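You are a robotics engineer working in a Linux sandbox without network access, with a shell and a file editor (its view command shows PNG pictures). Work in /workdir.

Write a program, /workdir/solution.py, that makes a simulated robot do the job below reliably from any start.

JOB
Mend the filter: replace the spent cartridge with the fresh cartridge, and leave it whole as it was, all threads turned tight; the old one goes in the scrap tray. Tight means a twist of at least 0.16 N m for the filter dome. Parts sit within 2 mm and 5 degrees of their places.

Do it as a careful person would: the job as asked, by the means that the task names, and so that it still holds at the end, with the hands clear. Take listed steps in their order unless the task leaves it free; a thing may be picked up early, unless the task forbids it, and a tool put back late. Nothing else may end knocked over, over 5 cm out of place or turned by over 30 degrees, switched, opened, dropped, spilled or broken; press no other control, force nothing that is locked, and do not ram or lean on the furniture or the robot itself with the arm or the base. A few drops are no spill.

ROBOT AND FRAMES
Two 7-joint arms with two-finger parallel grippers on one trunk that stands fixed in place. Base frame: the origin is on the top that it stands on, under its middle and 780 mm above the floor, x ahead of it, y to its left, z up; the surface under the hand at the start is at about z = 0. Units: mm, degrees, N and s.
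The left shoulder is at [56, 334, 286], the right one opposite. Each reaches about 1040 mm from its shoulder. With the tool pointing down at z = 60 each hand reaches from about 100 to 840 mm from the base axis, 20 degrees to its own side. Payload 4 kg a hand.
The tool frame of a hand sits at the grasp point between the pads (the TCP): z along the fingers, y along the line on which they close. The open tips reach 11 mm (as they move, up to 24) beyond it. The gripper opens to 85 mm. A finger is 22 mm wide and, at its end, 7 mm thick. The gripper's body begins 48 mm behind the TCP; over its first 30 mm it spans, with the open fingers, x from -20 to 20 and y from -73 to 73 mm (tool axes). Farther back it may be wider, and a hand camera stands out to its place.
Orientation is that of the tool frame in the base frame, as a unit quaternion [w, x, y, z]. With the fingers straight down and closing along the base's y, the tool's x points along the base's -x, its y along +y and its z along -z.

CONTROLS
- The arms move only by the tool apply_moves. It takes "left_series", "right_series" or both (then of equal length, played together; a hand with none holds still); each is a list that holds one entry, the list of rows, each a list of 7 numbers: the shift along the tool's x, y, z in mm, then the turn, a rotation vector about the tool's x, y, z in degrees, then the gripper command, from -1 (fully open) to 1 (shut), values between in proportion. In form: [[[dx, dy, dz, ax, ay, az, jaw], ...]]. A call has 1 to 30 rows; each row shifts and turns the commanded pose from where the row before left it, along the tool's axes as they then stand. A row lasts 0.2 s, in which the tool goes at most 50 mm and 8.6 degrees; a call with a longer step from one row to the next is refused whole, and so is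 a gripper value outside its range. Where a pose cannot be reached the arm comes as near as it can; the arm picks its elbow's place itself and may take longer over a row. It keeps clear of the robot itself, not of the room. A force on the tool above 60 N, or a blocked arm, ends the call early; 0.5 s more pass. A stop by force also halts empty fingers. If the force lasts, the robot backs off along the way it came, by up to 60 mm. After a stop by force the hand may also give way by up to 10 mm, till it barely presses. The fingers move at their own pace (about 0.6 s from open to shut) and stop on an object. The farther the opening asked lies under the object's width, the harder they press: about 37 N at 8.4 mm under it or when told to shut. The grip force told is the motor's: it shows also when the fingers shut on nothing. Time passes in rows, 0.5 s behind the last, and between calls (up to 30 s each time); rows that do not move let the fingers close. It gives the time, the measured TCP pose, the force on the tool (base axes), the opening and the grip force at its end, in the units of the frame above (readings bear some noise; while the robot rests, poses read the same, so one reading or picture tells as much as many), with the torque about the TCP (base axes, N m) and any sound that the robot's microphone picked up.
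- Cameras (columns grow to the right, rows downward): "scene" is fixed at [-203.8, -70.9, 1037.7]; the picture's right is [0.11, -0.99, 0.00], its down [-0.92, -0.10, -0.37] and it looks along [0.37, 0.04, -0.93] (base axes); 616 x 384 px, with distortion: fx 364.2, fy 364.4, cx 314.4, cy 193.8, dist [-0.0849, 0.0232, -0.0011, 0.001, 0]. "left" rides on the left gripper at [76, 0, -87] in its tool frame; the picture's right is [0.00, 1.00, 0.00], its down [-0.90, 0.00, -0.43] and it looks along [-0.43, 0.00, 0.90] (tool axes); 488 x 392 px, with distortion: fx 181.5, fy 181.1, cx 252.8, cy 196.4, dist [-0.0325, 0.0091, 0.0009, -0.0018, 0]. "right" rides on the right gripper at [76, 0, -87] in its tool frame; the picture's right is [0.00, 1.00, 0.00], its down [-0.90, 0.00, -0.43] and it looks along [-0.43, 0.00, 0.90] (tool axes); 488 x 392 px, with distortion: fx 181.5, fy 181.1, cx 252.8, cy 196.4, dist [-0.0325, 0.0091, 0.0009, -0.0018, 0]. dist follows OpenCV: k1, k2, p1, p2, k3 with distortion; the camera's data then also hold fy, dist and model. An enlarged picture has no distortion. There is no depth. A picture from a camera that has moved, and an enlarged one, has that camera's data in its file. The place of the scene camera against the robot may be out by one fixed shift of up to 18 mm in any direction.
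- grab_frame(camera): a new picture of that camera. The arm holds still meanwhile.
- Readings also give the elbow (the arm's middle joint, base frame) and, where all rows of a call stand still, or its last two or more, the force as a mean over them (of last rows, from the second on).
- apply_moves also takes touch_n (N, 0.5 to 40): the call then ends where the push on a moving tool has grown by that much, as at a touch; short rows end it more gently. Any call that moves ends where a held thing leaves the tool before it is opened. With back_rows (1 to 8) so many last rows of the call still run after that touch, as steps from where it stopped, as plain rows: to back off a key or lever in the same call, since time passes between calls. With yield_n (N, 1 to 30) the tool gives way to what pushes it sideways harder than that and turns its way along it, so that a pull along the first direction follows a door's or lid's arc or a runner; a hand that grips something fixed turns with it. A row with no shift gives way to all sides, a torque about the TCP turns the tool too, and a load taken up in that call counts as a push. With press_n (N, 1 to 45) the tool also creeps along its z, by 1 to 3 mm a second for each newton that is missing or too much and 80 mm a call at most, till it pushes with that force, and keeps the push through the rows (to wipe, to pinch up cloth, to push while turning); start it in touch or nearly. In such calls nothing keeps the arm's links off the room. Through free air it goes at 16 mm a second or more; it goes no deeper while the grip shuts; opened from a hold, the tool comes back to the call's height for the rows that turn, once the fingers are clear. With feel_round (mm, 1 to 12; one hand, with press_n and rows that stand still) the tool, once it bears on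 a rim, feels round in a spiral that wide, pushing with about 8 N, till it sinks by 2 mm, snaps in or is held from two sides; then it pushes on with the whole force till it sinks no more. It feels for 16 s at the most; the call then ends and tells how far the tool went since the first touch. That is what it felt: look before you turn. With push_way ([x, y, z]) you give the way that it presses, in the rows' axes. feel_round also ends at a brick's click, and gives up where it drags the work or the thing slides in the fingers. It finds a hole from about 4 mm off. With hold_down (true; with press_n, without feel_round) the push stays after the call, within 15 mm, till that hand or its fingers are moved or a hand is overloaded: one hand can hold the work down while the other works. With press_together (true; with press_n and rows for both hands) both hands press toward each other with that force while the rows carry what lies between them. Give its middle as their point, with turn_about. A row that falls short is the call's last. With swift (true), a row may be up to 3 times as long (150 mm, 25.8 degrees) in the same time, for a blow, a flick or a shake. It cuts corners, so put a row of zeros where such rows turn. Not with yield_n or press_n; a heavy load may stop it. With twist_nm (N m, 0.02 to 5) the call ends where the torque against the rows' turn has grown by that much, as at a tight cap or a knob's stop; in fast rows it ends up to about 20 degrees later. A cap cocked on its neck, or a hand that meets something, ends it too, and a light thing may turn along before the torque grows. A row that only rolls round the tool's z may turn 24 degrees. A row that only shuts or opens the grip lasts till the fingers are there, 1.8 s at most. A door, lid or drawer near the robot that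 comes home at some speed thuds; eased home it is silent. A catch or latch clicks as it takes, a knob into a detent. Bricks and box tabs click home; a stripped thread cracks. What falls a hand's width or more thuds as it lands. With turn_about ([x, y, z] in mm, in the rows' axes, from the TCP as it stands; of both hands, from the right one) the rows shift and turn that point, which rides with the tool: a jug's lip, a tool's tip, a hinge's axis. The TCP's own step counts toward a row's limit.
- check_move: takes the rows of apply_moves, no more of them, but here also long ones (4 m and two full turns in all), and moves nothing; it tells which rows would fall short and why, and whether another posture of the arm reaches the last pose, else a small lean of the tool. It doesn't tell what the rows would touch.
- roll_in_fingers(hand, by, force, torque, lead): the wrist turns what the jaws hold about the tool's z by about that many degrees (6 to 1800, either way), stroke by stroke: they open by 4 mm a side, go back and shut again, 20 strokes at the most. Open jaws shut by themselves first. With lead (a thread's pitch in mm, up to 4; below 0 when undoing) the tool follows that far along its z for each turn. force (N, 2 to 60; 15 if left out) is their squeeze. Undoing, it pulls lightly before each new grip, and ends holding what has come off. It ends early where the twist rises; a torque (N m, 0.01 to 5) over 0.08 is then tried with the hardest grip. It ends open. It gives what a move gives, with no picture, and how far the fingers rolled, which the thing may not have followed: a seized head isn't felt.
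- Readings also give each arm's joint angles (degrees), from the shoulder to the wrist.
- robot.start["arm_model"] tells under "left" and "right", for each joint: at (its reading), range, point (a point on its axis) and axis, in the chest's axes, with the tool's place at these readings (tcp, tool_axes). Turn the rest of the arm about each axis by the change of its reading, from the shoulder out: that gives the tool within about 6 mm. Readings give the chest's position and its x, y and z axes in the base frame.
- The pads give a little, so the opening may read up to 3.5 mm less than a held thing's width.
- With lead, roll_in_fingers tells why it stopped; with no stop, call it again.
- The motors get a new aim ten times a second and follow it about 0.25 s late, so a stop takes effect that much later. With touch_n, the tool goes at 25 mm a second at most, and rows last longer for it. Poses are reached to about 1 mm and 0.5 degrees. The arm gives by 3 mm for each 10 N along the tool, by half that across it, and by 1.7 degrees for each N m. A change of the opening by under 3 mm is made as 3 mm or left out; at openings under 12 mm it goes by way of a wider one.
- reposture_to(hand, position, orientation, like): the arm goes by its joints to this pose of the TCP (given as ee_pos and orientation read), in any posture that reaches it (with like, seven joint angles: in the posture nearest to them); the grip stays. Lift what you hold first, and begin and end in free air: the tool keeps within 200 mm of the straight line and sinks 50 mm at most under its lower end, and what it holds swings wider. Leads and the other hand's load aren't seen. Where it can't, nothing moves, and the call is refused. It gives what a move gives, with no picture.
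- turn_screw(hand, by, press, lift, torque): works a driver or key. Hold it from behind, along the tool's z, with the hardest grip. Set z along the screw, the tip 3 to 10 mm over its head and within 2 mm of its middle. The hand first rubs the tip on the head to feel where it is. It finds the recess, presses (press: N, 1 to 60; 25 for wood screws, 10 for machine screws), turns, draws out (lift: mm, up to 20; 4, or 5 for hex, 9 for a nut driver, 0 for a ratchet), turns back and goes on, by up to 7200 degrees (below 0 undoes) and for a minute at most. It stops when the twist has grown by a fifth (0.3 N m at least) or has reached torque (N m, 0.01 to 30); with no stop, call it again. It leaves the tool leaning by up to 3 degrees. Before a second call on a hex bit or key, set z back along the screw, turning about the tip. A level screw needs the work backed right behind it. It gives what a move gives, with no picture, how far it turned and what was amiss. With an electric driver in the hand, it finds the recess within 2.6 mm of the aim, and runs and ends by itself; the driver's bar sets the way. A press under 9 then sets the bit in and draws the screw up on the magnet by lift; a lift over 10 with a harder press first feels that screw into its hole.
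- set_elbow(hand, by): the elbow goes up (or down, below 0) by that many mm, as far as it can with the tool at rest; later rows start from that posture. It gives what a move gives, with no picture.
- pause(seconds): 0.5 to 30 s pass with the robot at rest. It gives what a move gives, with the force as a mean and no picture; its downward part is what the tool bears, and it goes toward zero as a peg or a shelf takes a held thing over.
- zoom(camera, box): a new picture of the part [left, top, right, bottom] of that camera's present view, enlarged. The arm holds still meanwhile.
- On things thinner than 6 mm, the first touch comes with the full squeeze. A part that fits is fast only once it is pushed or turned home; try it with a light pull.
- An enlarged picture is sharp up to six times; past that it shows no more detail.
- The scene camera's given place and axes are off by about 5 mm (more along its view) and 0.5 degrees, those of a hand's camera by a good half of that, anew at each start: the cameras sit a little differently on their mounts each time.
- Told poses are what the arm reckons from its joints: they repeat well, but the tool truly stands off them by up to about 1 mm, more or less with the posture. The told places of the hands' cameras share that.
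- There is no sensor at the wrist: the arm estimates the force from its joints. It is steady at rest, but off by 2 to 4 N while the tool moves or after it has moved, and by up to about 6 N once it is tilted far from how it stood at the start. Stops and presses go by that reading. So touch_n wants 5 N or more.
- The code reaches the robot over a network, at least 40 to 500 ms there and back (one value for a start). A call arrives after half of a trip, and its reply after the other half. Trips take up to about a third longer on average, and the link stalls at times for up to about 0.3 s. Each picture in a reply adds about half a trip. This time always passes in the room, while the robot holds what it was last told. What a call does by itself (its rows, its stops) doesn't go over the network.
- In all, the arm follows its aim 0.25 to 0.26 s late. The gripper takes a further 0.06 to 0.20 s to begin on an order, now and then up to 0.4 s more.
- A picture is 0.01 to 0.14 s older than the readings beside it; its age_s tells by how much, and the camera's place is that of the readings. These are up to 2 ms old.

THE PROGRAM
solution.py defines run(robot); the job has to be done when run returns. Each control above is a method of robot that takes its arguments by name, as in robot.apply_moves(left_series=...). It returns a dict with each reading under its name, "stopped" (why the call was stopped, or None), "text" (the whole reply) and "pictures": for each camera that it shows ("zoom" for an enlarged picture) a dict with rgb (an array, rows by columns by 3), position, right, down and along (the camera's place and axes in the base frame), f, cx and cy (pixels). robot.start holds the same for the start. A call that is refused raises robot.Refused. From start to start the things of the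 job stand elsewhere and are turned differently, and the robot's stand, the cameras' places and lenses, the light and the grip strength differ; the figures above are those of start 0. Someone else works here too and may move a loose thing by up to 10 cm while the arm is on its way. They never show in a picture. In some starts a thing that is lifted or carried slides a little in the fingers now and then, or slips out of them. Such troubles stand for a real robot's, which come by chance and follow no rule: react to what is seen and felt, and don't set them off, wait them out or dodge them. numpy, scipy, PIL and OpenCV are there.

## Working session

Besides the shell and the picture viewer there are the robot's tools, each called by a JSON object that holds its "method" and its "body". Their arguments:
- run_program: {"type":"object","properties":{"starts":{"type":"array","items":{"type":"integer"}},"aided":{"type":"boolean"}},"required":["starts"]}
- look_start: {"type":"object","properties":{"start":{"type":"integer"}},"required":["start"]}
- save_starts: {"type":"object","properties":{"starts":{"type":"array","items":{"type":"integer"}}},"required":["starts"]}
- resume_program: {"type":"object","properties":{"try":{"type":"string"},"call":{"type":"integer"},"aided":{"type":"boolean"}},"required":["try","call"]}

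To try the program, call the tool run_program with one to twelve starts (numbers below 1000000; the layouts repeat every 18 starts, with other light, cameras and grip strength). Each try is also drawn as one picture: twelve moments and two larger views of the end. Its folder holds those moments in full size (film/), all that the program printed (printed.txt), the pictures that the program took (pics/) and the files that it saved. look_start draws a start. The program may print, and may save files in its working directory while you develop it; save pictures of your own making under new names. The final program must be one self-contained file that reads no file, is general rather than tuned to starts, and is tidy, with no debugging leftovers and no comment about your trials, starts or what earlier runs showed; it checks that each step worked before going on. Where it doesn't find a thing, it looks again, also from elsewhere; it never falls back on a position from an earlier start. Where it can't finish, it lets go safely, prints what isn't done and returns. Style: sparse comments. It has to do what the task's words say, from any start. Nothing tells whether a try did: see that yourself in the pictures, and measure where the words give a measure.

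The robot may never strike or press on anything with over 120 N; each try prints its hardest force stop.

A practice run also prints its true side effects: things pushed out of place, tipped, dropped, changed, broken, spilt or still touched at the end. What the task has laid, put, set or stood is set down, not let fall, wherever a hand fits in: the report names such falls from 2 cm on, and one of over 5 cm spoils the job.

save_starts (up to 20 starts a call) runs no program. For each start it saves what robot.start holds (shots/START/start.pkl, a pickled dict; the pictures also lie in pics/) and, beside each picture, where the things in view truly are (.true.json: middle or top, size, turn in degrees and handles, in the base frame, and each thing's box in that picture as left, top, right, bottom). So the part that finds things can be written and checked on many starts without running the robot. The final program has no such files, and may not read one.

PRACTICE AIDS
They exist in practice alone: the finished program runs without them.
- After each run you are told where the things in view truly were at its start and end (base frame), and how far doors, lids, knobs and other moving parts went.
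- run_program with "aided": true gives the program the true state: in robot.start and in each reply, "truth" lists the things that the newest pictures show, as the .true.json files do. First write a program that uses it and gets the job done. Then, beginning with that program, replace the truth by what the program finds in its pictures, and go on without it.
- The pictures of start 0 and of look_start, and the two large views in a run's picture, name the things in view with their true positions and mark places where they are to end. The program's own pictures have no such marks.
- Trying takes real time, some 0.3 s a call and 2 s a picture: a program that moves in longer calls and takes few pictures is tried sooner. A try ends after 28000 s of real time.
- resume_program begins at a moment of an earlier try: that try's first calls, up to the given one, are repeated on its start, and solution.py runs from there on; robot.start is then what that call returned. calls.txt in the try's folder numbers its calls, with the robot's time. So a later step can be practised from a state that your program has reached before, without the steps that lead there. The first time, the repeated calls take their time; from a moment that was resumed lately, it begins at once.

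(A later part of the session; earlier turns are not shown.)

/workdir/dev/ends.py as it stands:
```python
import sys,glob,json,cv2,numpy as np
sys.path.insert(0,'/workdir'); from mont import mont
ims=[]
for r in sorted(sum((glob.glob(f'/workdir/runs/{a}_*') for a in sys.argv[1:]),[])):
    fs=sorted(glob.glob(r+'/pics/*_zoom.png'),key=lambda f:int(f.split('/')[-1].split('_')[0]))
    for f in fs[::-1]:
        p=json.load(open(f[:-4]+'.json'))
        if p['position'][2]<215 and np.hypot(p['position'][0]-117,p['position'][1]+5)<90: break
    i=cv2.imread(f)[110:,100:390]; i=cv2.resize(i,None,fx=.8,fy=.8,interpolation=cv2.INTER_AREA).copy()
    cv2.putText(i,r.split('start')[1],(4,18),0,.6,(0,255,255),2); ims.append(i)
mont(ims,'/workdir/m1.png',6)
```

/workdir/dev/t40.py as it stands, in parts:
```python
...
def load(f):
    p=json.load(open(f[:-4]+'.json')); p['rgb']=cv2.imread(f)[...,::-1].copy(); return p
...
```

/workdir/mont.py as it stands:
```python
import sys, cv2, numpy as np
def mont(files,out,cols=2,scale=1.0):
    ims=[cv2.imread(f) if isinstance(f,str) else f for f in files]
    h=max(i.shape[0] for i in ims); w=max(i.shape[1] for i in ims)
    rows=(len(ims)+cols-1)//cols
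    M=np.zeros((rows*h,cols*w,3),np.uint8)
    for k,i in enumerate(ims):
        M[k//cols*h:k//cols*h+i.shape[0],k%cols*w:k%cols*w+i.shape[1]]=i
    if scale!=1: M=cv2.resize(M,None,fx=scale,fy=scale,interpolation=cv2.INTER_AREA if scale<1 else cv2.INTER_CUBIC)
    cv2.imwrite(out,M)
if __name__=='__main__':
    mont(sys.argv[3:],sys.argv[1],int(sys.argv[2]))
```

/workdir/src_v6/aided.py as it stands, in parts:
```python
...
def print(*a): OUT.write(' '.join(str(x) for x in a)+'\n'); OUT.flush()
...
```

{"method": "run_program", "body": {"starts": [40016,41007,42018,43012,44005,45017,46002,47005,48010,49014,50018,51009]}}

```text
start 40016: the program ran to its end; ended at 871 s after 734 calls; force stops 0; side effects: none; picture: runs/041_start40016/film.png
truly, at the start (base frame, mm): fresh cartridge middle [0.0, -254.0, 31.0], turned -170.0 degrees; filter dome middle [117.0, -5.0, 79.0], turned -90.0 degrees; filter scrap top [87.0, 200.0, 4.0], turned -90.0 degrees; cleaner plug middle [648.0, -350.0, 150.0], turned -90.0 degrees; filter leaflet middle [357.0, -245.0, 115.0], turned -90.0 degrees; cleaner lid middle [498.0, -500.0, 124.0], turned to -0.0 degrees (shut 0.0, open 95.0); measuring jug middle [560.0, 220.0, 73.0], turned 78.0 degrees; rinsing bowl middle [320.0, 220.0, 40.0], turned -90.0 degrees; cleaner cord middle [616.0, -377.0, 36.0]; ultrasonic cleaner middle [490.0, -500.0, 61.0], turned -90.0 degrees; cleaner power button middle [402.0, -525.0, 59.0], slid to -0.0 (shut 0.0, open 2.0); funnel middle [555.0, 10.0, 63.0], turned -65.0 degrees; kitchen scale middle [335.0, 15.0, 9.0], turned -86.0 degrees; wide tarry glass bowl middle [300.0, -490.0, 27.0], turned -90.0 degrees; tarry glass downstem middle [238.0, -404.0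, 8.0], turned -97.0 degrees; kitchen scale tare button middle [253.0, -46.0, 19.0], slid to -0.0 (shut 0.0, open 2.0)
truly, at the end (base frame, mm): filter dome middle [117.0, -5.0, 79.0], turned 41.0 degrees; spent cartridge middle [86.0, 183.0, 35.0], turned -63.0 degrees; filter scrap top [87.0, 200.0, 4.0], turned -90.0 degrees; cleaner lid middle [498.0, -500.0, 124.0], turned to -0.0 degrees (shut 0.0, open 95.0); filter base middle [117.0, 6.0, 19.0], turned -90.0 degrees; kitchen scale tare button middle [253.0, -46.0, 19.0], slid to -0.0 (shut 0.0, open 2.0); cleaner plug middle [648.0, -350.0, 150.0], turned -90.0 degrees; bottle cap middle [470.0, -700.0, 143.0], turned -90.0 degrees; cartridge stand middle [97.0, -175.0, 9.0], turned -90.0 degrees; ultrasonic cleaner middle [490.0, -500.0, 61.0], turned -90.0 degrees; kitchen scale middle [335.0, 15.0, 9.0], turned -86.0 degrees; scrap tray middle [87.0, 200.0, 14.0], turned -90.0 degrees; wide tarry glass bowl middle [300.0, -490.0, 27.0], turned -90.0 degrees; monitor plug middle [648.0, -720.0, 150.0], turned -90.0 degrees; bottle of cleaning alcohol middle [470.0, -700.0, 74.0], turned -90.0 degrees; cleaner cord middle [616.0, -377.0, 36.0]
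truly, parts that move: cleaner lid turns from 0 (shut) to 95 (open) degrees: -0 at the start, -0 to -0 on the way, -0 at the end; cleaner power button slides from 0 (shut) to 2 (open) mm: -0 at the start, -0 to -0 on the way, -0 at the end; kitchen scale tare button slides from 0 (shut) to 2 (open) mm: -0 at the start, -0 to -0 on the way, -0 at the end; top desk drawer unit drawer slides from 0 (shut) to 405 (open) mm: 0 at the start, 0 to 0 on the way, 0 at the end; glass cleaner bottle trigger turns from 0 (shut) to 20 (open) degrees: -0 at the start, -0 to -0 on the way, -0 at the end
Done: the fresh cartridge is in, the dome is tight, and the spent cartridge is in the tray.

start 41007: the program ran to its end; ended at 1012 s after 731 calls; force stops 0; side effects: none; picture: runs/041_start41007/film.png
truly, at the start (base frame, mm): filter dome middle [117.0, -5.0, 79.0], turned -90.0 degrees; filter scrap top [87.0, 200.0, 4.0], turned -90.0 degrees; measuring jug middle [560.0, 220.0, 73.0], turned 78.0 degrees; filter leaflet middle [357.0, -245.0, 115.0], turned -90.0 degrees; funnel middle [555.0, 10.0, 63.0], turned -65.0 degrees; kitchen scale middle [335.0, 15.0, 9.0], turned -86.0 degrees; kitchen scale tare button middle [253.0, -46.0, 19.0], slid to -0.0 (shut 0.0, open 2.0); cleaner plug middle [648.0, -350.0, 150.0], turned -90.0 degrees; rinsing bowl middle [320.0, 220.0, 40.0], turned -90.0 degrees; cleaner cord middle [616.0, -377.0, 36.0]; filter base middle [117.0, 6.0, 19.0], turned -90.0 degrees; cleaner lid middle [498.0, -500.0, 124.0], turned to -0.0 degrees (shut 0.0, open 95.0); cartridge stand middle [97.0, -175.0, 9.0], turned -90.0 degrees
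truly, at the end (base frame, mm): filter dome middle [116.0, -5.0, 79.0], turned 52.0 degrees; spent cartridge middle [85.0, 179.0, 35.0], turned -42.0 degrees; filter scrap top [87.0, 200.0, 4.0], turned -90.0 degrees; cleaner lid middle [498.0, -500.0, 124.0], turned to -0.0 degrees (shut 0.0, open 95.0); filter base middle [116.0, 6.0, 19.0], turned -91.0 degrees; kitchen scale tare button middle [253.0, -46.0, 19.0], slid to -0.0 (shut 0.0, open 2.0); cleaner plug middle [648.0, -350.0, 150.0], turned -90.0 degrees; bottle cap middle [470.0, -700.0, 143.0], turned -90.0 degrees; cartridge stand middle [97.0, -175.0, 9.0], turned -90.0 degrees; ultrasonic cleaner middle [490.0, -500.0, 61.0], turned -90.0 degrees; kitchen scale middle [335.0, 15.0, 9.0], turned -86.0 degrees; scrap tray middle [87.0, 200.0, 14.0], turned -90.0 degrees; wide tarry glass bowl middle [300.0, -490.0, 27.0], turned -90.0 degrees; monitor plug middle [648.0, -720.0, 150.0], turned -90.0 degrees; bottle of cleaning alcohol middle [470.0, -700.0, 74.0], turned -90.0 degrees; cleaner cord middle [616.0, -377.0, 36.0]
truly, parts that move: kitchen scale tare button slides from 0 (shut) to 2 (open) mm: -0 at the start, -0 to -0 on the way, -0 at the end; cleaner lid turns from 0 (shut) to 95 (open) degrees: -0 at the start, -0 to -0 on the way, -0 at the end; top desk drawer unit drawer slides from 0 (shut) to 405 (open) mm: 0 at the start, 0 to 0 on the way, 0 at the end; glass cleaner bottle trigger turns from 0 (shut) to 20 (open) degrees: -0 at the start, -0 to -0 on the way, -0 at the end
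Done: the fresh cartridge is in, the dome is tight, and the spent cartridge is in the tray.

start 42018: the program ran to its end; ended at 925 s after 661 calls; force stops 0; side effects: none; picture: runs/041_start42018/film.png
truly, at the start (base frame, mm): fresh cartridge middle [181.0, 148.0, 31.0], turned -157.0 degrees; filter dome middle [117.0, -5.0, 79.0], turned -90.0 degrees; filter scrap top [87.0, 200.0, 4.0], turned -90.0 degrees; kitchen scale middle [335.0, 15.0, 9.0], turned -86.0 degrees; kitchen scale tare button middle [253.0, -46.0, 19.0], slid to -0.0 (shut 0.0, open 2.0); funnel middle [555.0, 10.0, 63.0], turned -65.0 degrees; filter leaflet middle [357.0, -245.0, 115.0], turned -90.0 degrees; rinsing bowl middle [320.0, 220.0, 40.0], turned -90.0 degrees; measuring jug middle [560.0, 220.0, 73.0], turned 78.0 degrees; filter base middle [117.0, 6.0, 19.0], turned -90.0 degrees; cartridge stand middle [97.0, -175.0, 9.0], turned -90.0 degrees; scrap tray middle [87.0, 200.0, 14.0], turned -90.0 degrees; cleaner plug middle [648.0, -350.0, 150.0], turned -90.0 degrees
truly, at the end (base frame, mm): filter dome middle [116.0, -4.0, 79.0], turned 89.0 degrees; spent cartridge middle [85.0, 186.0, 35.0], turned -63.0 degrees; filter scrap top [87.0, 200.0, 4.0], turned -90.0 degrees; filter base middle [117.0, 7.0, 19.0], turned -91.0 degrees; kitchen scale tare button middle [253.0, -46.0, 19.0], slid to -0.0 (shut 0.0, open 2.0); cartridge stand middle [97.0, -175.0, 9.0], turned -90.0 degrees; kitchen scale middle [335.0, 15.0, 9.0], turned -86.0 degrees; scrap tray middle [87.0, 200.0, 14.0], turned -90.0 degrees; rinsing bowl middle [320.0, 220.0, 40.0], turned -90.0 degrees; filter leaflet middle [357.0, -245.0, 115.0], turned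 -90.0 degrees; measuring jug middle [560.0, 220.0, 73.0], turned 78.0 degrees
truly, parts that move: kitchen scale tare button slides from 0 (shut) to 2 (open) mm: -0 at the start, -0 to -0 on the way, -0 at the end
Done: the fresh cartridge is in, the dome is tight, and the spent cartridge is in the tray.

start 43012: the program ran to its end; ended at 989 s after 724 calls; force stops 0; side effects: none; picture: runs/041_start43012/film.png
truly, at the start (base frame, mm): fresh cartridge middle [5.0, -205.0, 31.0], turned 99.0 degrees; filter dome middle [117.0, -5.0, 79.0], turned -90.0 degrees; filter scrap top [87.0, 200.0, 4.0], turned -90.0 degrees; cleaner plug middle [648.0, -350.0, 150.0], turned -90.0 degrees; filter leaflet middle [357.0, -245.0, 115.0], turned -90.0 degrees; cleaner lid middle [498.0, -500.0, 124.0], turned to -0.0 degrees (shut 0.0, open 95.0); measuring jug middle [560.0, 220.0, 73.0], turned 78.0 degrees; cleaner cord middle [616.0, -377.0, 36.0]; rinsing bowl middle [320.0, 220.0, 40.0], turned -90.0 degrees; funnel middle [555.0, 10.0, 63.0], turned -65.0 degrees; ultrasonic cleaner middle [490.0, -500.0, 61.0], turned -90.0 degrees; kitchen scale middle [335.0, 15.0, 9.0], turned -86.0 degrees; cleaner power button middle [402.0, -525.0, 59.0], slid to -0.0 (shut 0.0, open 2.0); kitchen scale tare button middle [253.0, -46.0, 19.0], slid to -0.0 (shut 0.0, open 2.0); wide tarry glass bowl middle [300.0, -490.0, 27.0], turned -90.0 degrees; tarry glass downstem middle [238.0, -404.0, 8.0], turned -97.0 degrees
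truly, at the end (base frame, mm): filter dome middle [118.0, -5.0, 79.0], turned 43.0 degrees; spent cartridge middle [99.0, 187.0, 35.0], turned -75.0 degrees; filter scrap top [87.0, 200.0, 4.0], turned -90.0 degrees; cleaner lid middle [498.0, -500.0, 124.0], turned to -0.0 degrees (shut 0.0, open 95.0); filter base middle [118.0, 6.0, 19.0], turned -91.0 degrees; kitchen scale tare button middle [253.0, -46.0, 19.0], slid to -0.0 (shut 0.0, open 2.0); cleaner plug middle [648.0, -350.0, 150.0], turned -90.0 degrees; bottle cap middle [470.0, -700.0, 143.0], turned -90.0 degrees; cartridge stand middle [97.0, -175.0, 9.0], turned -90.0 degrees; ultrasonic cleaner middle [490.0, -500.0, 61.0], turned -90.0 degrees; kitchen scale middle [335.0, 15.0, 9.0], turned -86.0 degrees; scrap tray middle [87.0, 200.0, 14.0], turned -90.0 degrees; wide tarry glass bowl middle [300.0, -490.0, 27.0], turned -90.0 degrees; monitor plug middle [648.0, -720.0, 150.0], turned -90.0 degrees; bottle of cleaning alcohol middle [470.0, -700.0, 74.0], turned -90.0 degrees; cleaner cord middle [616.0, -377.0, 36.0]
truly, parts that move: cleaner lid turns from 0 (shut) to 95 (open) degrees: -0 at the start, -0 to -0 on the way, -0 at the end; cleaner power button slides from 0 (shut) to 2 (open) mm: -0 at the start, -0 to -0 on the way, -0 at the end; kitchen scale tare button slides from 0 (shut) to 2 (open) mm: -0 at the start, -0 to -0 on the way, -0 at the end; glass cleaner bottle trigger turns from 0 (shut) to 20 (open) degrees: -0 at the start, -0 to -0 on the way, -0 at the end
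Done: the fresh cartridge is in, the dome is tight, and the spent cartridge is in the tray.

start 44005: the program ran to its end; ended at 974 s after 665 calls; force stops 0; side effects: none; picture: runs/041_start44005/film.png
truly, at the start (base frame, mm): fresh cartridge middle [172.0, -173.0, 31.0], turned -135.0 degrees; filter dome middle [117.0, -5.0, 79.0], turned -90.0 degrees; filter scrap top [87.0, 200.0, 4.0], turned -90.0 degrees; filter leaflet middle [357.0, -245.0, 115.0], turned -90.0 degrees; measuring jug middle [560.0, 220.0, 73.0], turned 78.0 degrees; rinsing bowl middle [320.0, 220.0, 40.0], turned -90.0 degrees; cleaner plug middle [648.0, -350.0, 150.0], turned -90.0 degrees; funnel middle [555.0, 10.0, 63.0], turned -65.0 degrees; kitchen scale middle [335.0, 15.0, 9.0], turned -86.0 degrees; kitchen scale tare button middle [253.0, -46.0, 19.0], slid to -0.0 (shut 0.0, open 2.0); cleaner cord middle [616.0, -377.0, 36.0]; cleaner lid middle [498.0, -500.0, 124.0], turned to -0.0 degrees (shut 0.0, open 95.0); tarry glass downstem middle [238.0, -404.0, 8.0], turned -97.0 degrees; ultrasonic cleaner middle [490.0, -500.0, 61.0], turned -90.0 degrees; scrap tray middle [87.0, 200.0, 14.0], turned -90.0 degrees
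truly, at the end (base frame, mm): filter dome middle [117.0, -4.0, 79.0], turned 77.0 degrees; spent cartridge middle [92.0, 186.0, 35.0], turned -74.0 degrees; filter scrap top [87.0, 200.0, 4.0], turned -90.0 degrees; cleaner lid middle [498.0, -500.0, 124.0], turned to -0.0 degrees (shut 0.0, open 95.0); filter base middle [117.0, 7.0, 19.0], turned -90.0 degrees; kitchen scale tare button middle [253.0, -46.0, 19.0], slid to -0.0 (shut 0.0, open 2.0); cleaner plug middle [648.0, -350.0, 150.0], turned -90.0 degrees; bottle cap middle [470.0, -700.0, 143.0], turned -90.0 degrees; cartridge stand middle [97.0, -175.0, 9.0], turned -90.0 degrees; ultrasonic cleaner middle [490.0, -500.0, 61.0], turned -90.0 degrees; kitchen scale middle [335.0, 15.0, 9.0], turned -86.0 degrees; scrap tray middle [87.0, 200.0, 14.0], turned -90.0 degrees; wide tarry glass bowl middle [300.0, -490.0, 27.0], turned -90.0 degrees; monitor plug middle [648.0, -720.0, 150.0], turned -90.0 degrees; bottle of cleaning alcohol middle [470.0, -700.0, 74.0], turned -90.0 degrees; rinsing bowl middle [320.0, 220.0, 40.0], turned -90.0 degrees
truly, parts that move: kitchen scale tare button slides from 0 (shut) to 2 (open) mm: -0 at the start, -0 to -0 on the way, -0 at the end; cleaner lid turns from 0 (shut) to 95 (open) degrees: -0 at the start, -0 to -0 on the way, -0 at the end
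Done: the fresh cartridge is in, the dome is tight, and the spent cartridge is in the tray.

start 45017: the program ran to its end; ended at 951 s after 818 calls; force stops 0; side effects: none; picture: runs/041_start45017/film.png
truly, at the start (base frame, mm): fresh cartridge middle [187.0, -33.0, 31.0], turned -179.0 degrees; filter dome middle [117.0, -5.0, 79.0], turned -90.0 degrees; filter scrap top [87.0, 200.0, 4.0], turned -90.0 degrees; funnel middle [555.0, 10.0, 63.0], turned -65.0 degrees; filter leaflet middle [357.0, -245.0, 115.0], turned -90.0 degrees; kitchen scale middle [335.0, 15.0, 9.0], turned -86.0 degrees; kitchen scale tare button middle [253.0, -46.0, 19.0], slid to -0.0 (shut 0.0, open 2.0); measuring jug middle [560.0, 220.0, 73.0], turned 78.0 degrees; cleaner plug middle [648.0, -350.0, 150.0], turned -90.0 degrees; rinsing bowl middle [320.0, 220.0, 40.0], turned -90.0 degrees; cleaner cord middle [616.0, -377.0, 36.0]; filter base middle [117.0, 6.0, 19.0], turned -90.0 degrees; cartridge stand middle [97.0, -175.0, 9.0], turned -90.0 degrees
truly, at the end (base frame, mm): filter dome middle [117.0, -4.0, 79.0], turned 94.0 degrees; spent cartridge middle [91.0, 197.0, 35.0], turned -88.0 degrees; filter scrap top [87.0, 200.0, 4.0], turned -90.0 degrees; filter base middle [117.0, 7.0, 19.0], turned -90.0 degrees; kitchen scale tare button middle [253.0, -46.0, 19.0], slid to -0.0 (shut 0.0, open 2.0); cartridge stand middle [97.0, -175.0, 9.0], turned -90.0 degrees; kitchen scale middle [335.0, 15.0, 9.0], turned -86.0 degrees; scrap tray middle [87.0, 200.0, 14.0], turned -90.0 degrees; rinsing bowl middle [320.0, 220.0, 40.0], turned -90.0 degrees; filter leaflet middle [357.0, -245.0, 115.0], turned -90.0 degrees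; measuring jug middle [560.0, 220.0, 73.0], turned 78.0 degrees
truly, parts that move: kitchen scale tare button slides from 0 (shut) to 2 (open) mm: -0 at the start, -0 to -0 on the way, -0 at the end
Setback: the spent cartridge is not standing where it was put
Done: the fresh cartridge is in, the dome is tight, and the spent cartridge is in the tray.

start 46002: the program ran to its end; ended at 995 s after 649 calls; force stops 0; side effects: none; picture: runs/041_start46002/film.png
truly, at the start (base frame, mm): fresh cartridge middle [177.0, -117.0, 31.0], turned 130.0 degrees; filter dome middle [117.0, -5.0, 79.0], turned -90.0 degrees; filter scrap top [87.0, 200.0, 4.0], turned -90.0 degrees; filter leaflet middle [357.0, -245.0, 115.0], turned -90.0 degrees; measuring jug middle [560.0, 220.0, 73.0], turned 78.0 degrees; rinsing bowl middle [320.0, 220.0, 40.0], turned -90.0 degrees; cleaner plug middle [648.0, -350.0, 150.0], turned -90.0 degrees; funnel middle [555.0, 10.0, 63.0], turned -65.0 degrees; kitchen scale tare button middle [253.0, -46.0, 19.0], slid to -0.0 (shut 0.0, open 2.0); kitchen scale middle [335.0, 15.0, 9.0], turned -86.0 degrees; cleaner lid middle [498.0, -500.0, 124.0], turned to -0.0 degrees (shut 0.0, open 95.0); cleaner cord middle [616.0, -377.0, 36.0]; tarry glass downstem middle [238.0, -404.0, 8.0], turned -97.0 degrees; ultrasonic cleaner middle [490.0, -500.0, 61.0], turned -90.0 degrees; cleaner power button middle [402.0, -525.0, 59.0], slid to -0.0 (shut 0.0, open 2.0); scrap tray middle [87.0, 200.0, 14.0], turned -90.0 degrees
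truly, at the end (base frame, mm): fresh cartridge middle [118.0, -5.0, 53.0], turned 48.0 degrees; filter dome middle [118.0, -5.0, 79.0], turned 89.0 degrees; spent cartridge middle [98.0, 187.0, 35.0], turned -85.0 degrees; filter scrap top [87.0, 200.0, 4.0], turned -90.0 degrees; filter base middle [118.0, 6.0, 19.0], turned -91.0 degrees; kitchen scale tare button middle [253.0, -46.0, 19.0], slid to -0.0 (shut 0.0, open 2.0); cartridge stand middle [97.0, -175.0, 9.0], turned -90.0 degrees; kitchen scale middle [335.0, 15.0, 9.0], turned -86.0 degrees; scrap tray middle [87.0, 200.0, 14.0], turned -90.0 degrees; rinsing bowl middle [320.0, 220.0, 40.0], turned -90.0 degrees; filter leaflet middle [357.0, -245.0, 115.0], turned -90.0 degrees; measuring jug middle [560.0, 220.0, 73.0], turned 78.0 degrees
truly, parts that move: kitchen scale tare button slides from 0 (shut) to 2 (open) mm: -0 at the start, -0 to -0 on the way, -0 at the end; cleaner lid turns from 0 (shut) to 95 (open) degrees: -0 at the start, -0 to -0 on the way, -0 at the end; cleaner power button slides from 0 (shut) to 2 (open) mm: -0 at the start, -0 to -0 on the way, -0 at the end
Setback: the brass screen slipped out of the fingers
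Done: the fresh cartridge is in, the dome is tight, and the spent cartridge is in the tray.

start 47005: the program ran to its end; ended at 1001 s after 863 calls; force stops 0; side effects: none; picture: runs/041_start47005/film.png
truly, at the start (base frame, mm): fresh cartridge middle [168.0, -108.0, 31.0], turned 67.0 degrees; filter dome middle [117.0, -5.0, 79.0], turned -90.0 degrees; filter scrap top [87.0, 200.0, 4.0], turned -90.0 degrees; measuring jug middle [560.0, 220.0, 73.0], turned 78.0 degrees; filter leaflet middle [357.0, -245.0, 115.0], turned -90.0 degrees; rinsing bowl middle [320.0, 220.0, 40.0], turned -90.0 degrees; funnel middle [555.0, 10.0, 63.0], turned -65.0 degrees; kitchen scale middle [335.0, 15.0, 9.0], turned -86.0 degrees; cleaner plug middle [648.0, -350.0, 150.0], turned -90.0 degrees; kitchen scale tare button middle [253.0, -46.0, 19.0], slid to -0.0 (shut 0.0, open 2.0); cleaner cord middle [616.0, -377.0, 36.0]; cleaner lid middle [498.0, -500.0, 124.0], turned to -0.0 degrees (shut 0.0, open 95.0); tarry glass downstem middle [238.0, -404.0, 8.0], turned -97.0 degrees; cartridge stand middle [97.0, -175.0, 9.0], turned -90.0 degrees; filter base middle [117.0, 6.0, 19.0], turned -90.0 degrees; ultrasonic cleaner middle [490.0, -500.0, 61.0], turned -90.0 degrees
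truly, at the end (base frame, mm): filter dome middle [117.0, -4.0, 79.0], turned 89.0 degrees; spent cartridge middle [85.0, 178.0, 35.0], turned -53.0 degrees; filter scrap top [87.0, 200.0, 4.0], turned -90.0 degrees; filter base middle [117.0, 7.0, 19.0], turned -90.0 degrees; kitchen scale tare button middle [253.0, -46.0, 19.0], slid to -0.0 (shut 0.0, open 2.0); cartridge stand middle [97.0, -175.0, 9.0], turned -90.0 degrees; kitchen scale middle [335.0, 15.0, 9.0], turned -86.0 degrees; scrap tray middle [87.0, 200.0, 14.0], turned -90.0 degrees; rinsing bowl middle [320.0, 220.0, 40.0], turned -90.0 degrees; filter leaflet middle [357.0, -245.0, 115.0], turned -90.0 degrees; measuring jug middle [560.0, 220.0, 73.0], turned 78.0 degrees
truly, parts that move: kitchen scale tare button slides from 0 (shut) to 2 (open) mm: -0 at the start, -0 to -0 on the way, -0 at the end; cleaner lid turns from 0 (shut) to 95 (open) degrees: -0 at the start, -0 to -0 on the way, -0 at the end
Done: the fresh cartridge is in, the dome is tight, and the spent cartridge is in the tray.

start 48010: the program ran to its end; ended at 1073 s after 810 calls; force stops 0; side effects: none; picture: runs/041_start48010/film.png
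truly, at the start (base frame, mm): fresh cartridge middle [167.0, -206.0, 31.0], turned 134.0 degrees; filter dome middle [117.0, -5.0, 79.0], turned -90.0 degrees; filter scrap top [87.0, 200.0, 4.0], turned -90.0 degrees; measuring jug middle [560.0, 220.0, 73.0], turned 78.0 degrees; rinsing bowl middle [320.0, 220.0, 40.0], turned -90.0 degrees; filter leaflet middle [357.0, -245.0, 115.0], turned -90.0 degrees; funnel middle [555.0, 10.0, 63.0], turned -65.0 degrees; kitchen scale middle [335.0, 15.0, 9.0], turned -86.0 degrees; cleaner plug middle [648.0, -350.0, 150.0], turned -90.0 degrees; kitchen scale tare button middle [253.0, -46.0, 19.0], slid to -0.0 (shut 0.0, open 2.0); cleaner lid middle [498.0, -500.0, 124.0], turned to -0.0 degrees (shut 0.0, open 95.0); cleaner cord middle [616.0, -377.0, 36.0]; scrap tray middle [87.0, 200.0, 14.0], turned -90.0 degrees; filter base middle [117.0, 6.0, 19.0], turned -90.0 degrees; ultrasonic cleaner middle [490.0, -500.0, 61.0], turned -90.0 degrees; tarry glass downstem middle [238.0, -404.0, 8.0], turned -97.0 degrees
truly, at the end (base frame, mm): filter dome middle [116.0, -4.0, 79.0], turned 87.0 degrees; spent cartridge middle [79.0, 181.0, 35.0], turned -62.0 degrees; filter scrap top [87.0, 200.0, 4.0], turned -90.0 degrees; cleaner lid middle [498.0, -500.0, 124.0], turned to -0.0 degrees (shut 0.0, open 95.0); filter base middle [116.0, 7.0, 19.0], turned -90.0 degrees; kitchen scale tare button middle [253.0, -46.0, 19.0], slid to -0.0 (shut 0.0, open 2.0); cleaner plug middle [648.0, -350.0, 150.0], turned -90.0 degrees; bottle cap middle [470.0, -700.0, 143.0], turned -90.0 degrees; cartridge stand middle [97.0, -175.0, 9.0], turned -90.0 degrees; ultrasonic cleaner middle [490.0, -500.0, 61.0],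 turned -90.0 degrees; kitchen scale middle [335.0, 15.0, 9.0], turned -86.0 degrees; scrap tray middle [87.0, 200.0, 14.0], turned -90.0 degrees; wide tarry glass bowl middle [300.0, -490.0, 27.0], turned -90.0 degrees; monitor plug middle [648.0, -720.0, 150.0], turned -90.0 degrees; bottle of cleaning alcohol middle [470.0, -700.0, 74.0], turned -90.0 degrees; cleaner cord middle [616.0, -377.0, 36.0]
truly, parts that move: kitchen scale tare button slides from 0 (shut) to 2 (open) mm: -0 at the start, -0 to -0 on the way, -0 at the end; cleaner lid turns from 0 (shut) to 95 (open) degrees: -0 at the start, -0 to -0 on the way, -0 at the end
Done: the fresh cartridge is in, the dome is tight, and the spent cartridge is in the tray.

start 49014: the program ran to its end; ended at 1263 s after 770 calls; force stops 0; side effects: none; picture: runs/041_start49014/film.png
truly, at the start (base frame, mm): fresh cartridge middle [44.0, -76.0, 31.0], turned -62.0 degrees; filter dome middle [117.0, -5.0, 79.0], turned -90.0 degrees; filter scrap top [87.0, 200.0, 4.0], turned -90.0 degrees; funnel middle [555.0, 10.0, 63.0], turned -65.0 degrees; measuring jug middle [560.0, 220.0, 73.0], turned 78.0 degrees; kitchen scale middle [335.0, 15.0, 9.0], turned -86.0 degrees; filter leaflet middle [357.0, -245.0, 115.0], turned -90.0 degrees; kitchen scale tare button middle [253.0, -46.0, 19.0], slid to -0.0 (shut 0.0, open 2.0); rinsing bowl middle [320.0, 220.0, 40.0], turned -90.0 degrees; cleaner plug middle [648.0, -350.0, 150.0], turned -90.0 degrees; cleaner cord middle [616.0, -377.0, 36.0]; filter base middle [117.0, 6.0, 19.0], turned -90.0 degrees; cartridge stand middle [97.0, -175.0, 9.0], turned -90.0 degrees
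truly, at the end (base frame, mm): filter dome middle [117.0, -5.0, 79.0], turned 57.0 degrees; spent cartridge middle [91.0, 184.0, 35.0], turned -44.0 degrees; filter scrap top [87.0, 200.0, 4.0], turned -90.0 degrees; cleaner lid middle [498.0, -500.0, 124.0], turned to -0.0 degrees (shut 0.0, open 95.0); filter base middle [117.0, 6.0, 19.0], turned -91.0 degrees; kitchen scale tare button middle [253.0, -46.0, 19.0], slid to -0.0 (shut 0.0, open 2.0); cleaner plug middle [648.0, -350.0, 150.0], turned -90.0 degrees; bottle cap middle [470.0, -700.0, 143.0], turned -90.0 degrees; cartridge stand middle [97.0, -175.0, 9.0], turned -90.0 degrees; ultrasonic cleaner middle [490.0, -500.0, 61.0], turned -90.0 degrees; kitchen scale middle [335.0, 15.0, 9.0], turned -86.0 degrees; scrap tray middle [87.0, 200.0, 14.0], turned -90.0 degrees; wide tarry glass bowl middle [300.0, -490.0, 27.0], turned -90.0 degrees; monitor plug middle [648.0, -720.0, 150.0], turned -90.0 degrees; bottle of cleaning alcohol middle [470.0, -700.0, 74.0], turned -90.0 degrees; cleaner cord middle [616.0, -377.0, 36.0]
truly, parts that move: kitchen scale tare button slides from 0 (shut) to 2 (open) mm: -0 at the start, -0 to -0 on the way, -0 at the end; cleaner lid turns from 0 (shut) to 95 (open) degrees: -0 at the start, -0 to -0 on the way, -0 at the end
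Done: the fresh cartridge is in, the dome is tight, and the spent cartridge is in the tray.

start 50018: the program ran to its end; ended at 1222 s after 789 calls; force stops 0; side effects: none; picture: runs/041_start50018/film.png
truly, at the start (base frame, mm): fresh cartridge middle [197.0, -129.0, 31.0], turned -110.0 degrees; filter dome middle [117.0, -5.0, 79.0], turned -90.0 degrees; measuring jug middle [560.0, 220.0, 73.0], turned 78.0 degrees; rinsing bowl middle [320.0, 220.0, 40.0], turned -90.0 degrees; filter leaflet middle [357.0, -245.0, 115.0], turned -90.0 degrees; kitchen scale tare button middle [253.0, -46.0, 19.0], slid to -0.0 (shut 0.0, open 2.0); kitchen scale middle [335.0, 15.0, 9.0], turned -86.0 degrees; funnel middle [555.0, 10.0, 63.0], turned -65.0 degrees; filter base middle [117.0, 6.0, 19.0], turned -90.0 degrees; cleaner plug middle [648.0, -350.0, 150.0], turned -90.0 degrees; cartridge stand middle [97.0, -175.0, 9.0], turned -90.0 degrees
truly, at the end (base frame, mm): fresh cartridge middle [117.0, -4.0, 53.0], turned -29.0 degrees; filter dome middle [116.0, -4.0, 79.0], turned 86.0 degrees; spent cartridge middle [86.0, 184.0, 35.0], turned -63.0 degrees; filter scrap top [87.0, 200.0, 4.0], turned -90.0 degrees; filter base middle [117.0, 7.0, 19.0], turned -92.0 degrees; kitchen scale tare button middle [253.0, -46.0, 19.0], slid to -0.0 (shut 0.0, open 2.0); cartridge stand middle [97.0, -175.0, 9.0], turned -90.0 degrees; kitchen scale middle [335.0, 15.0, 9.0], turned -86.0 degrees; scrap tray middle [87.0, 200.0, 14.0], turned -90.0 degrees; rinsing bowl middle [320.0, 220.0, 40.0], turned -90.0 degrees; filter leaflet middle [357.0, -245.0, 115.0], turned -90.0 degrees; measuring jug middle [560.0, 220.0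, 73.0], turned 78.0 degrees
truly, parts that move: kitchen scale tare button slides from 0 (shut) to 2 (open) mm: -0 at the start, -0 to -0 on the way, -0 at the end
Done: the fresh cartridge is in, the dome is tight, and the spent cartridge is in the tray.

start 51009: the program ran to its end; ended at 1059 s after 917 calls; force stops 0; side effects: none; picture: runs/041_start51009/film.png
truly, at the start (base frame, mm): fresh cartridge middle [-4.0, -247.0, 31.0], turned 170.0 degrees; filter dome middle [117.0, -5.0, 79.0], turned -90.0 degrees; filter scrap top [87.0, 200.0, 4.0], turned -90.0 degrees; cleaner plug middle [648.0, -350.0, 150.0], turned -90.0 degrees; cleaner lid middle [498.0, -500.0, 124.0], turned to -0.0 degrees (shut 0.0, open 95.0); filter leaflet middle [357.0, -245.0, 115.0], turned -90.0 degrees; measuring jug middle [560.0, 220.0, 73.0], turned 78.0 degrees; cleaner cord middle [616.0, -377.0, 36.0]; funnel middle [555.0, 10.0, 63.0], turned -65.0 degrees; ultrasonic cleaner middle [490.0, -500.0, 61.0], turned -90.0 degrees; rinsing bowl middle [320.0, 220.0, 40.0], turned -90.0 degrees; kitchen scale middle [335.0, 15.0, 9.0], turned -86.0 degrees; cleaner power button middle [402.0, -525.0, 59.0], slid to -0.0 (shut 0.0, open 2.0); wide tarry glass bowl middle [300.0, -490.0, 27.0], turned -90.0 degrees; kitchen scale tare button middle [253.0, -46.0, 19.0], slid to -0.0 (shut 0.0, open 2.0); tarry glass downstem middle [238.0, -404.0, 8.0], turned -97.0 degrees
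truly, at the end (base frame, mm): filter dome middle [118.0, -6.0, 79.0], turned 52.0 degrees; spent cartridge middle [84.0, 178.0, 35.0], turned -53.0 degrees; filter scrap top [87.0, 200.0, 4.0], turned -90.0 degrees; cleaner lid middle [498.0, -500.0, 124.0], turned to -0.0 degrees (shut 0.0, open 95.0); filter base middle [118.0, 5.0, 19.0], turned -94.0 degrees; kitchen scale tare button middle [253.0, -46.0, 19.0], slid to -0.0 (shut 0.0, open 2.0); cleaner plug middle [648.0, -350.0, 150.0], turned -90.0 degrees; bottle cap middle [470.0, -700.0, 143.0], turned -90.0 degrees; cartridge stand middle [97.0, -175.0, 9.0], turned -90.0 degrees; ultrasonic cleaner middle [490.0, -500.0, 61.0], turned -90.0 degrees; kitchen scale middle [335.0, 15.0, 9.0], turned -86.0 degrees; scrap tray middle [87.0, 200.0, 14.0], turned -90.0 degrees; wide tarry glass bowl middle [300.0, -490.0, 27.0], turned -90.0 degrees; monitor plug middle [648.0, -720.0, 150.0], turned -90.0 degrees; bottle of cleaning alcohol middle [470.0, -700.0, 74.0], turned -90.0 degrees; cleaner cord middle [616.0, -377.0, 36.0]
truly, parts that move: cleaner lid turns from 0 (shut) to 95 (open) degrees: -0 at the start, -0 to -0 on the way, -0 at the end; cleaner power button slides from 0 (shut) to 2 (open) mm: -0 at the start, -0 to -0 on the way, -0 at the end; kitchen scale tare button slides from 0 (shut) to 2 (open) mm: -0 at the start, -0 to -0 on the way, -0 at the end; glass cleaner bottle trigger turns from 0 (shut) to 20 (open) degrees: -0 at the start, -0 to -0 on the way, -0 at the end
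Done: the fresh cartridge is in, the dome is tight, and the spent cartridge is in the tray.
```

```bash
cd /workdir && cp solution.py dev/solution_041.py && rm -rf src_v6 && cp -r src src_v6 && python dev/ends.py 041 && grep -n -i "left the tool\|touch\|stopped" runs/041_start45017/calls.txt | head -20; head -5 runs/041_start45017/calls.txt; ls runs/041_start45017/pics | head -5; cat runs/041_start45017/printed.txt
```

```text
1 1.2 s apply_moves
2 10.6 s reposture_to
3 12.2 s apply_moves
4 23.8 s reposture_to
5 23.9 s check_move
000_left.json
000_left.png
000_right.json
000_right.png
000_scene.json
Setback: the spent cartridge is not standing where it was put
Done: the fresh cartridge is in, the dome is tight, and the spent cartridge is in the tray.
```

View /workdir/m1.png

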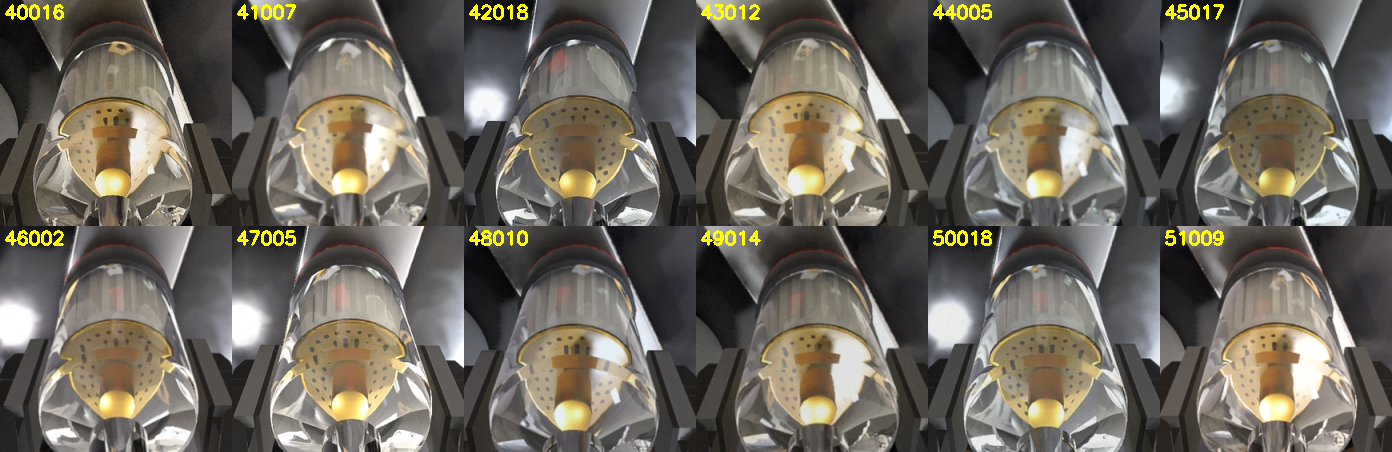

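```bash
cd /workdir && python - <<'EOF'
import glob,json,cv2,numpy as np,sys
from mont import mont
r='runs/041_start45017'
fs=sorted(glob.glob(r+'/pics/*_zoom.png'),key=lambda f:int(f.split('/')[-1].split('_')[0]))
ims=[]
for f in fs:
    p=json.load(open(f[:-4]+'.json'))
    pos=np.array(p['position']); al=np.array(p['along'])
    t=pos+al*(35-pos[2])/al[2]
    if np.hypot(t[0]-87,t[1]-190)<90:
        print(f,pos.round(),t.round())
        i=cv2.imread(f).copy(); cv2.putText(i,f.split('/')[-1],(4,18),0,.6,(0,255,255),2); ims.append(i)
mont(ims[:9],'m2.png',3)
EOF
```

```text
runs/041_start45017/pics/276_zoom.png [ 70. 160. 120.] [ 63. 120.  35.]
runs/041_start45017/pics/310_zoom.png [167. 212. 212.] [ 90. 176.  35.]
runs/041_start45017/pics/312_zoom.png [167. 212. 212.] [ 90. 176.  35.]
runs/041_start45017/pics/326_zoom.png [168. 212. 166.] [111. 186.  35.]
runs/041_start45017/pics/330_zoom.png [168. 212. 206.] [ 94. 177.  35.]
```

View /workdir/m2.png

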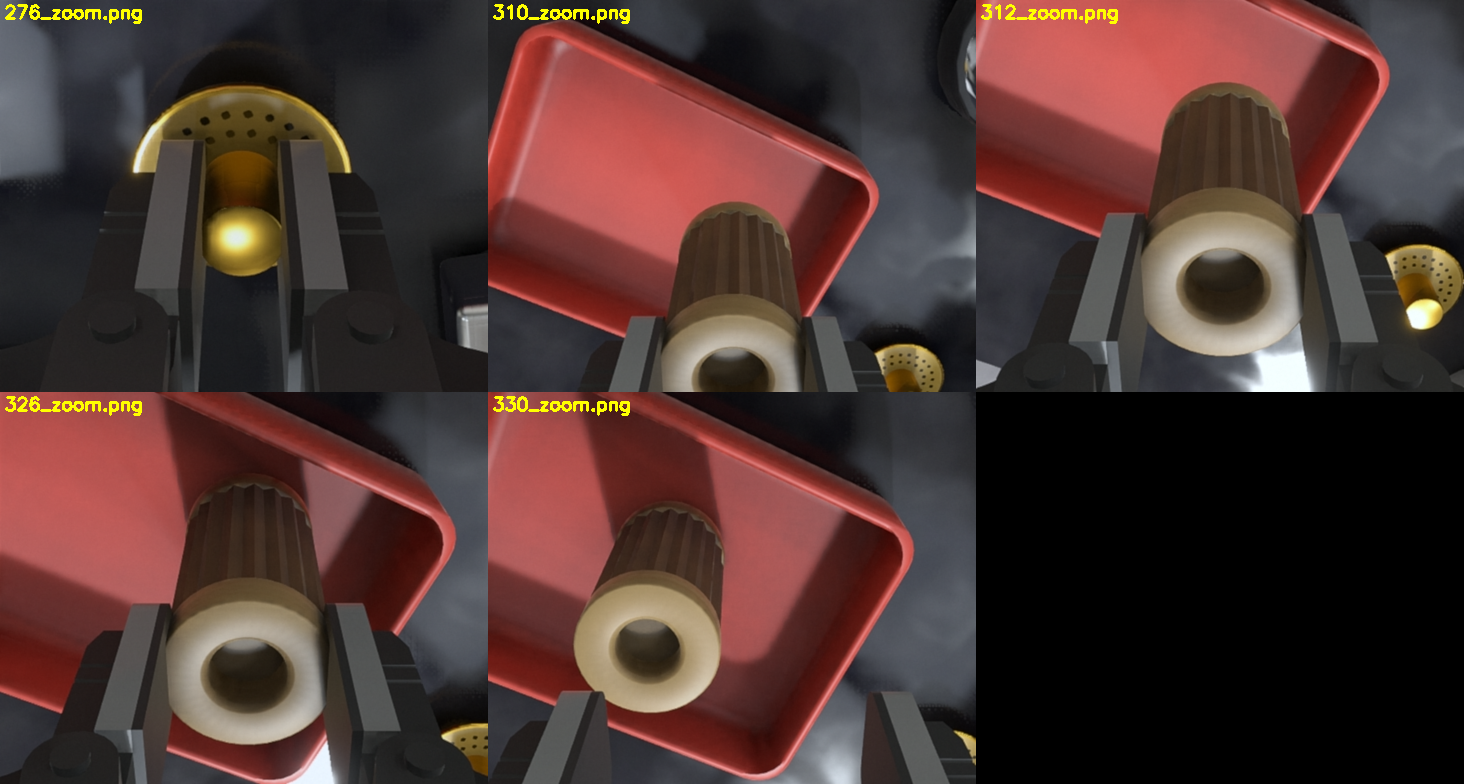

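```bash
cd /workdir && cmp solution.py runs/041_start51009/solution.py && echo "same as tested"; grep -n -i "open(\|truth\|pickle\|imwrite\|np.load\|sleep\|SCEN\|debug\|trial" solution.py; grep -n "^import\|^from\|print(" solution.py; awk 'length>120' solution.py | wc -l; python dev/lint.py; tail -18 solution.py
```

```text
same as tested
6:from contextlib import suppress
7:from itertools import islice, product
9:import cv2
10:import numpy as np
11:from scipy.optimize import least_squares
12:from scipy.spatial.transform import Rotation
1458:            print(f'While letting go: {trouble}')
1463:        print('Not done:', '; '.join(text for done, text in left if not done) or 'the last check')
1474:                print('Done: the fresh cartridge is in, the dome is tight, and the spent cartridge is in the tray.')
1477:            print(f'Setback: {trouble}')
0
unused def run


def run(robot):
    job, troubles, pending = Job(robot), [], False
    for _ in range(60):
        try:
            if pending:
                job.recover()
                pending = False
            if job.step():
                print('Done: the fresh cartridge is in, the dome is tight, and the spent cartridge is in the tray.')
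                return
        except Exception as trouble:  # a fit that breaks down is a setback like any other
            print(f'Setback: {trouble}')
            troubles, pending = troubles + [str(trouble)], True
            if len(troubles) > 15 or troubles.count(str(trouble)) > 4:
                break
    job.give_up()
```

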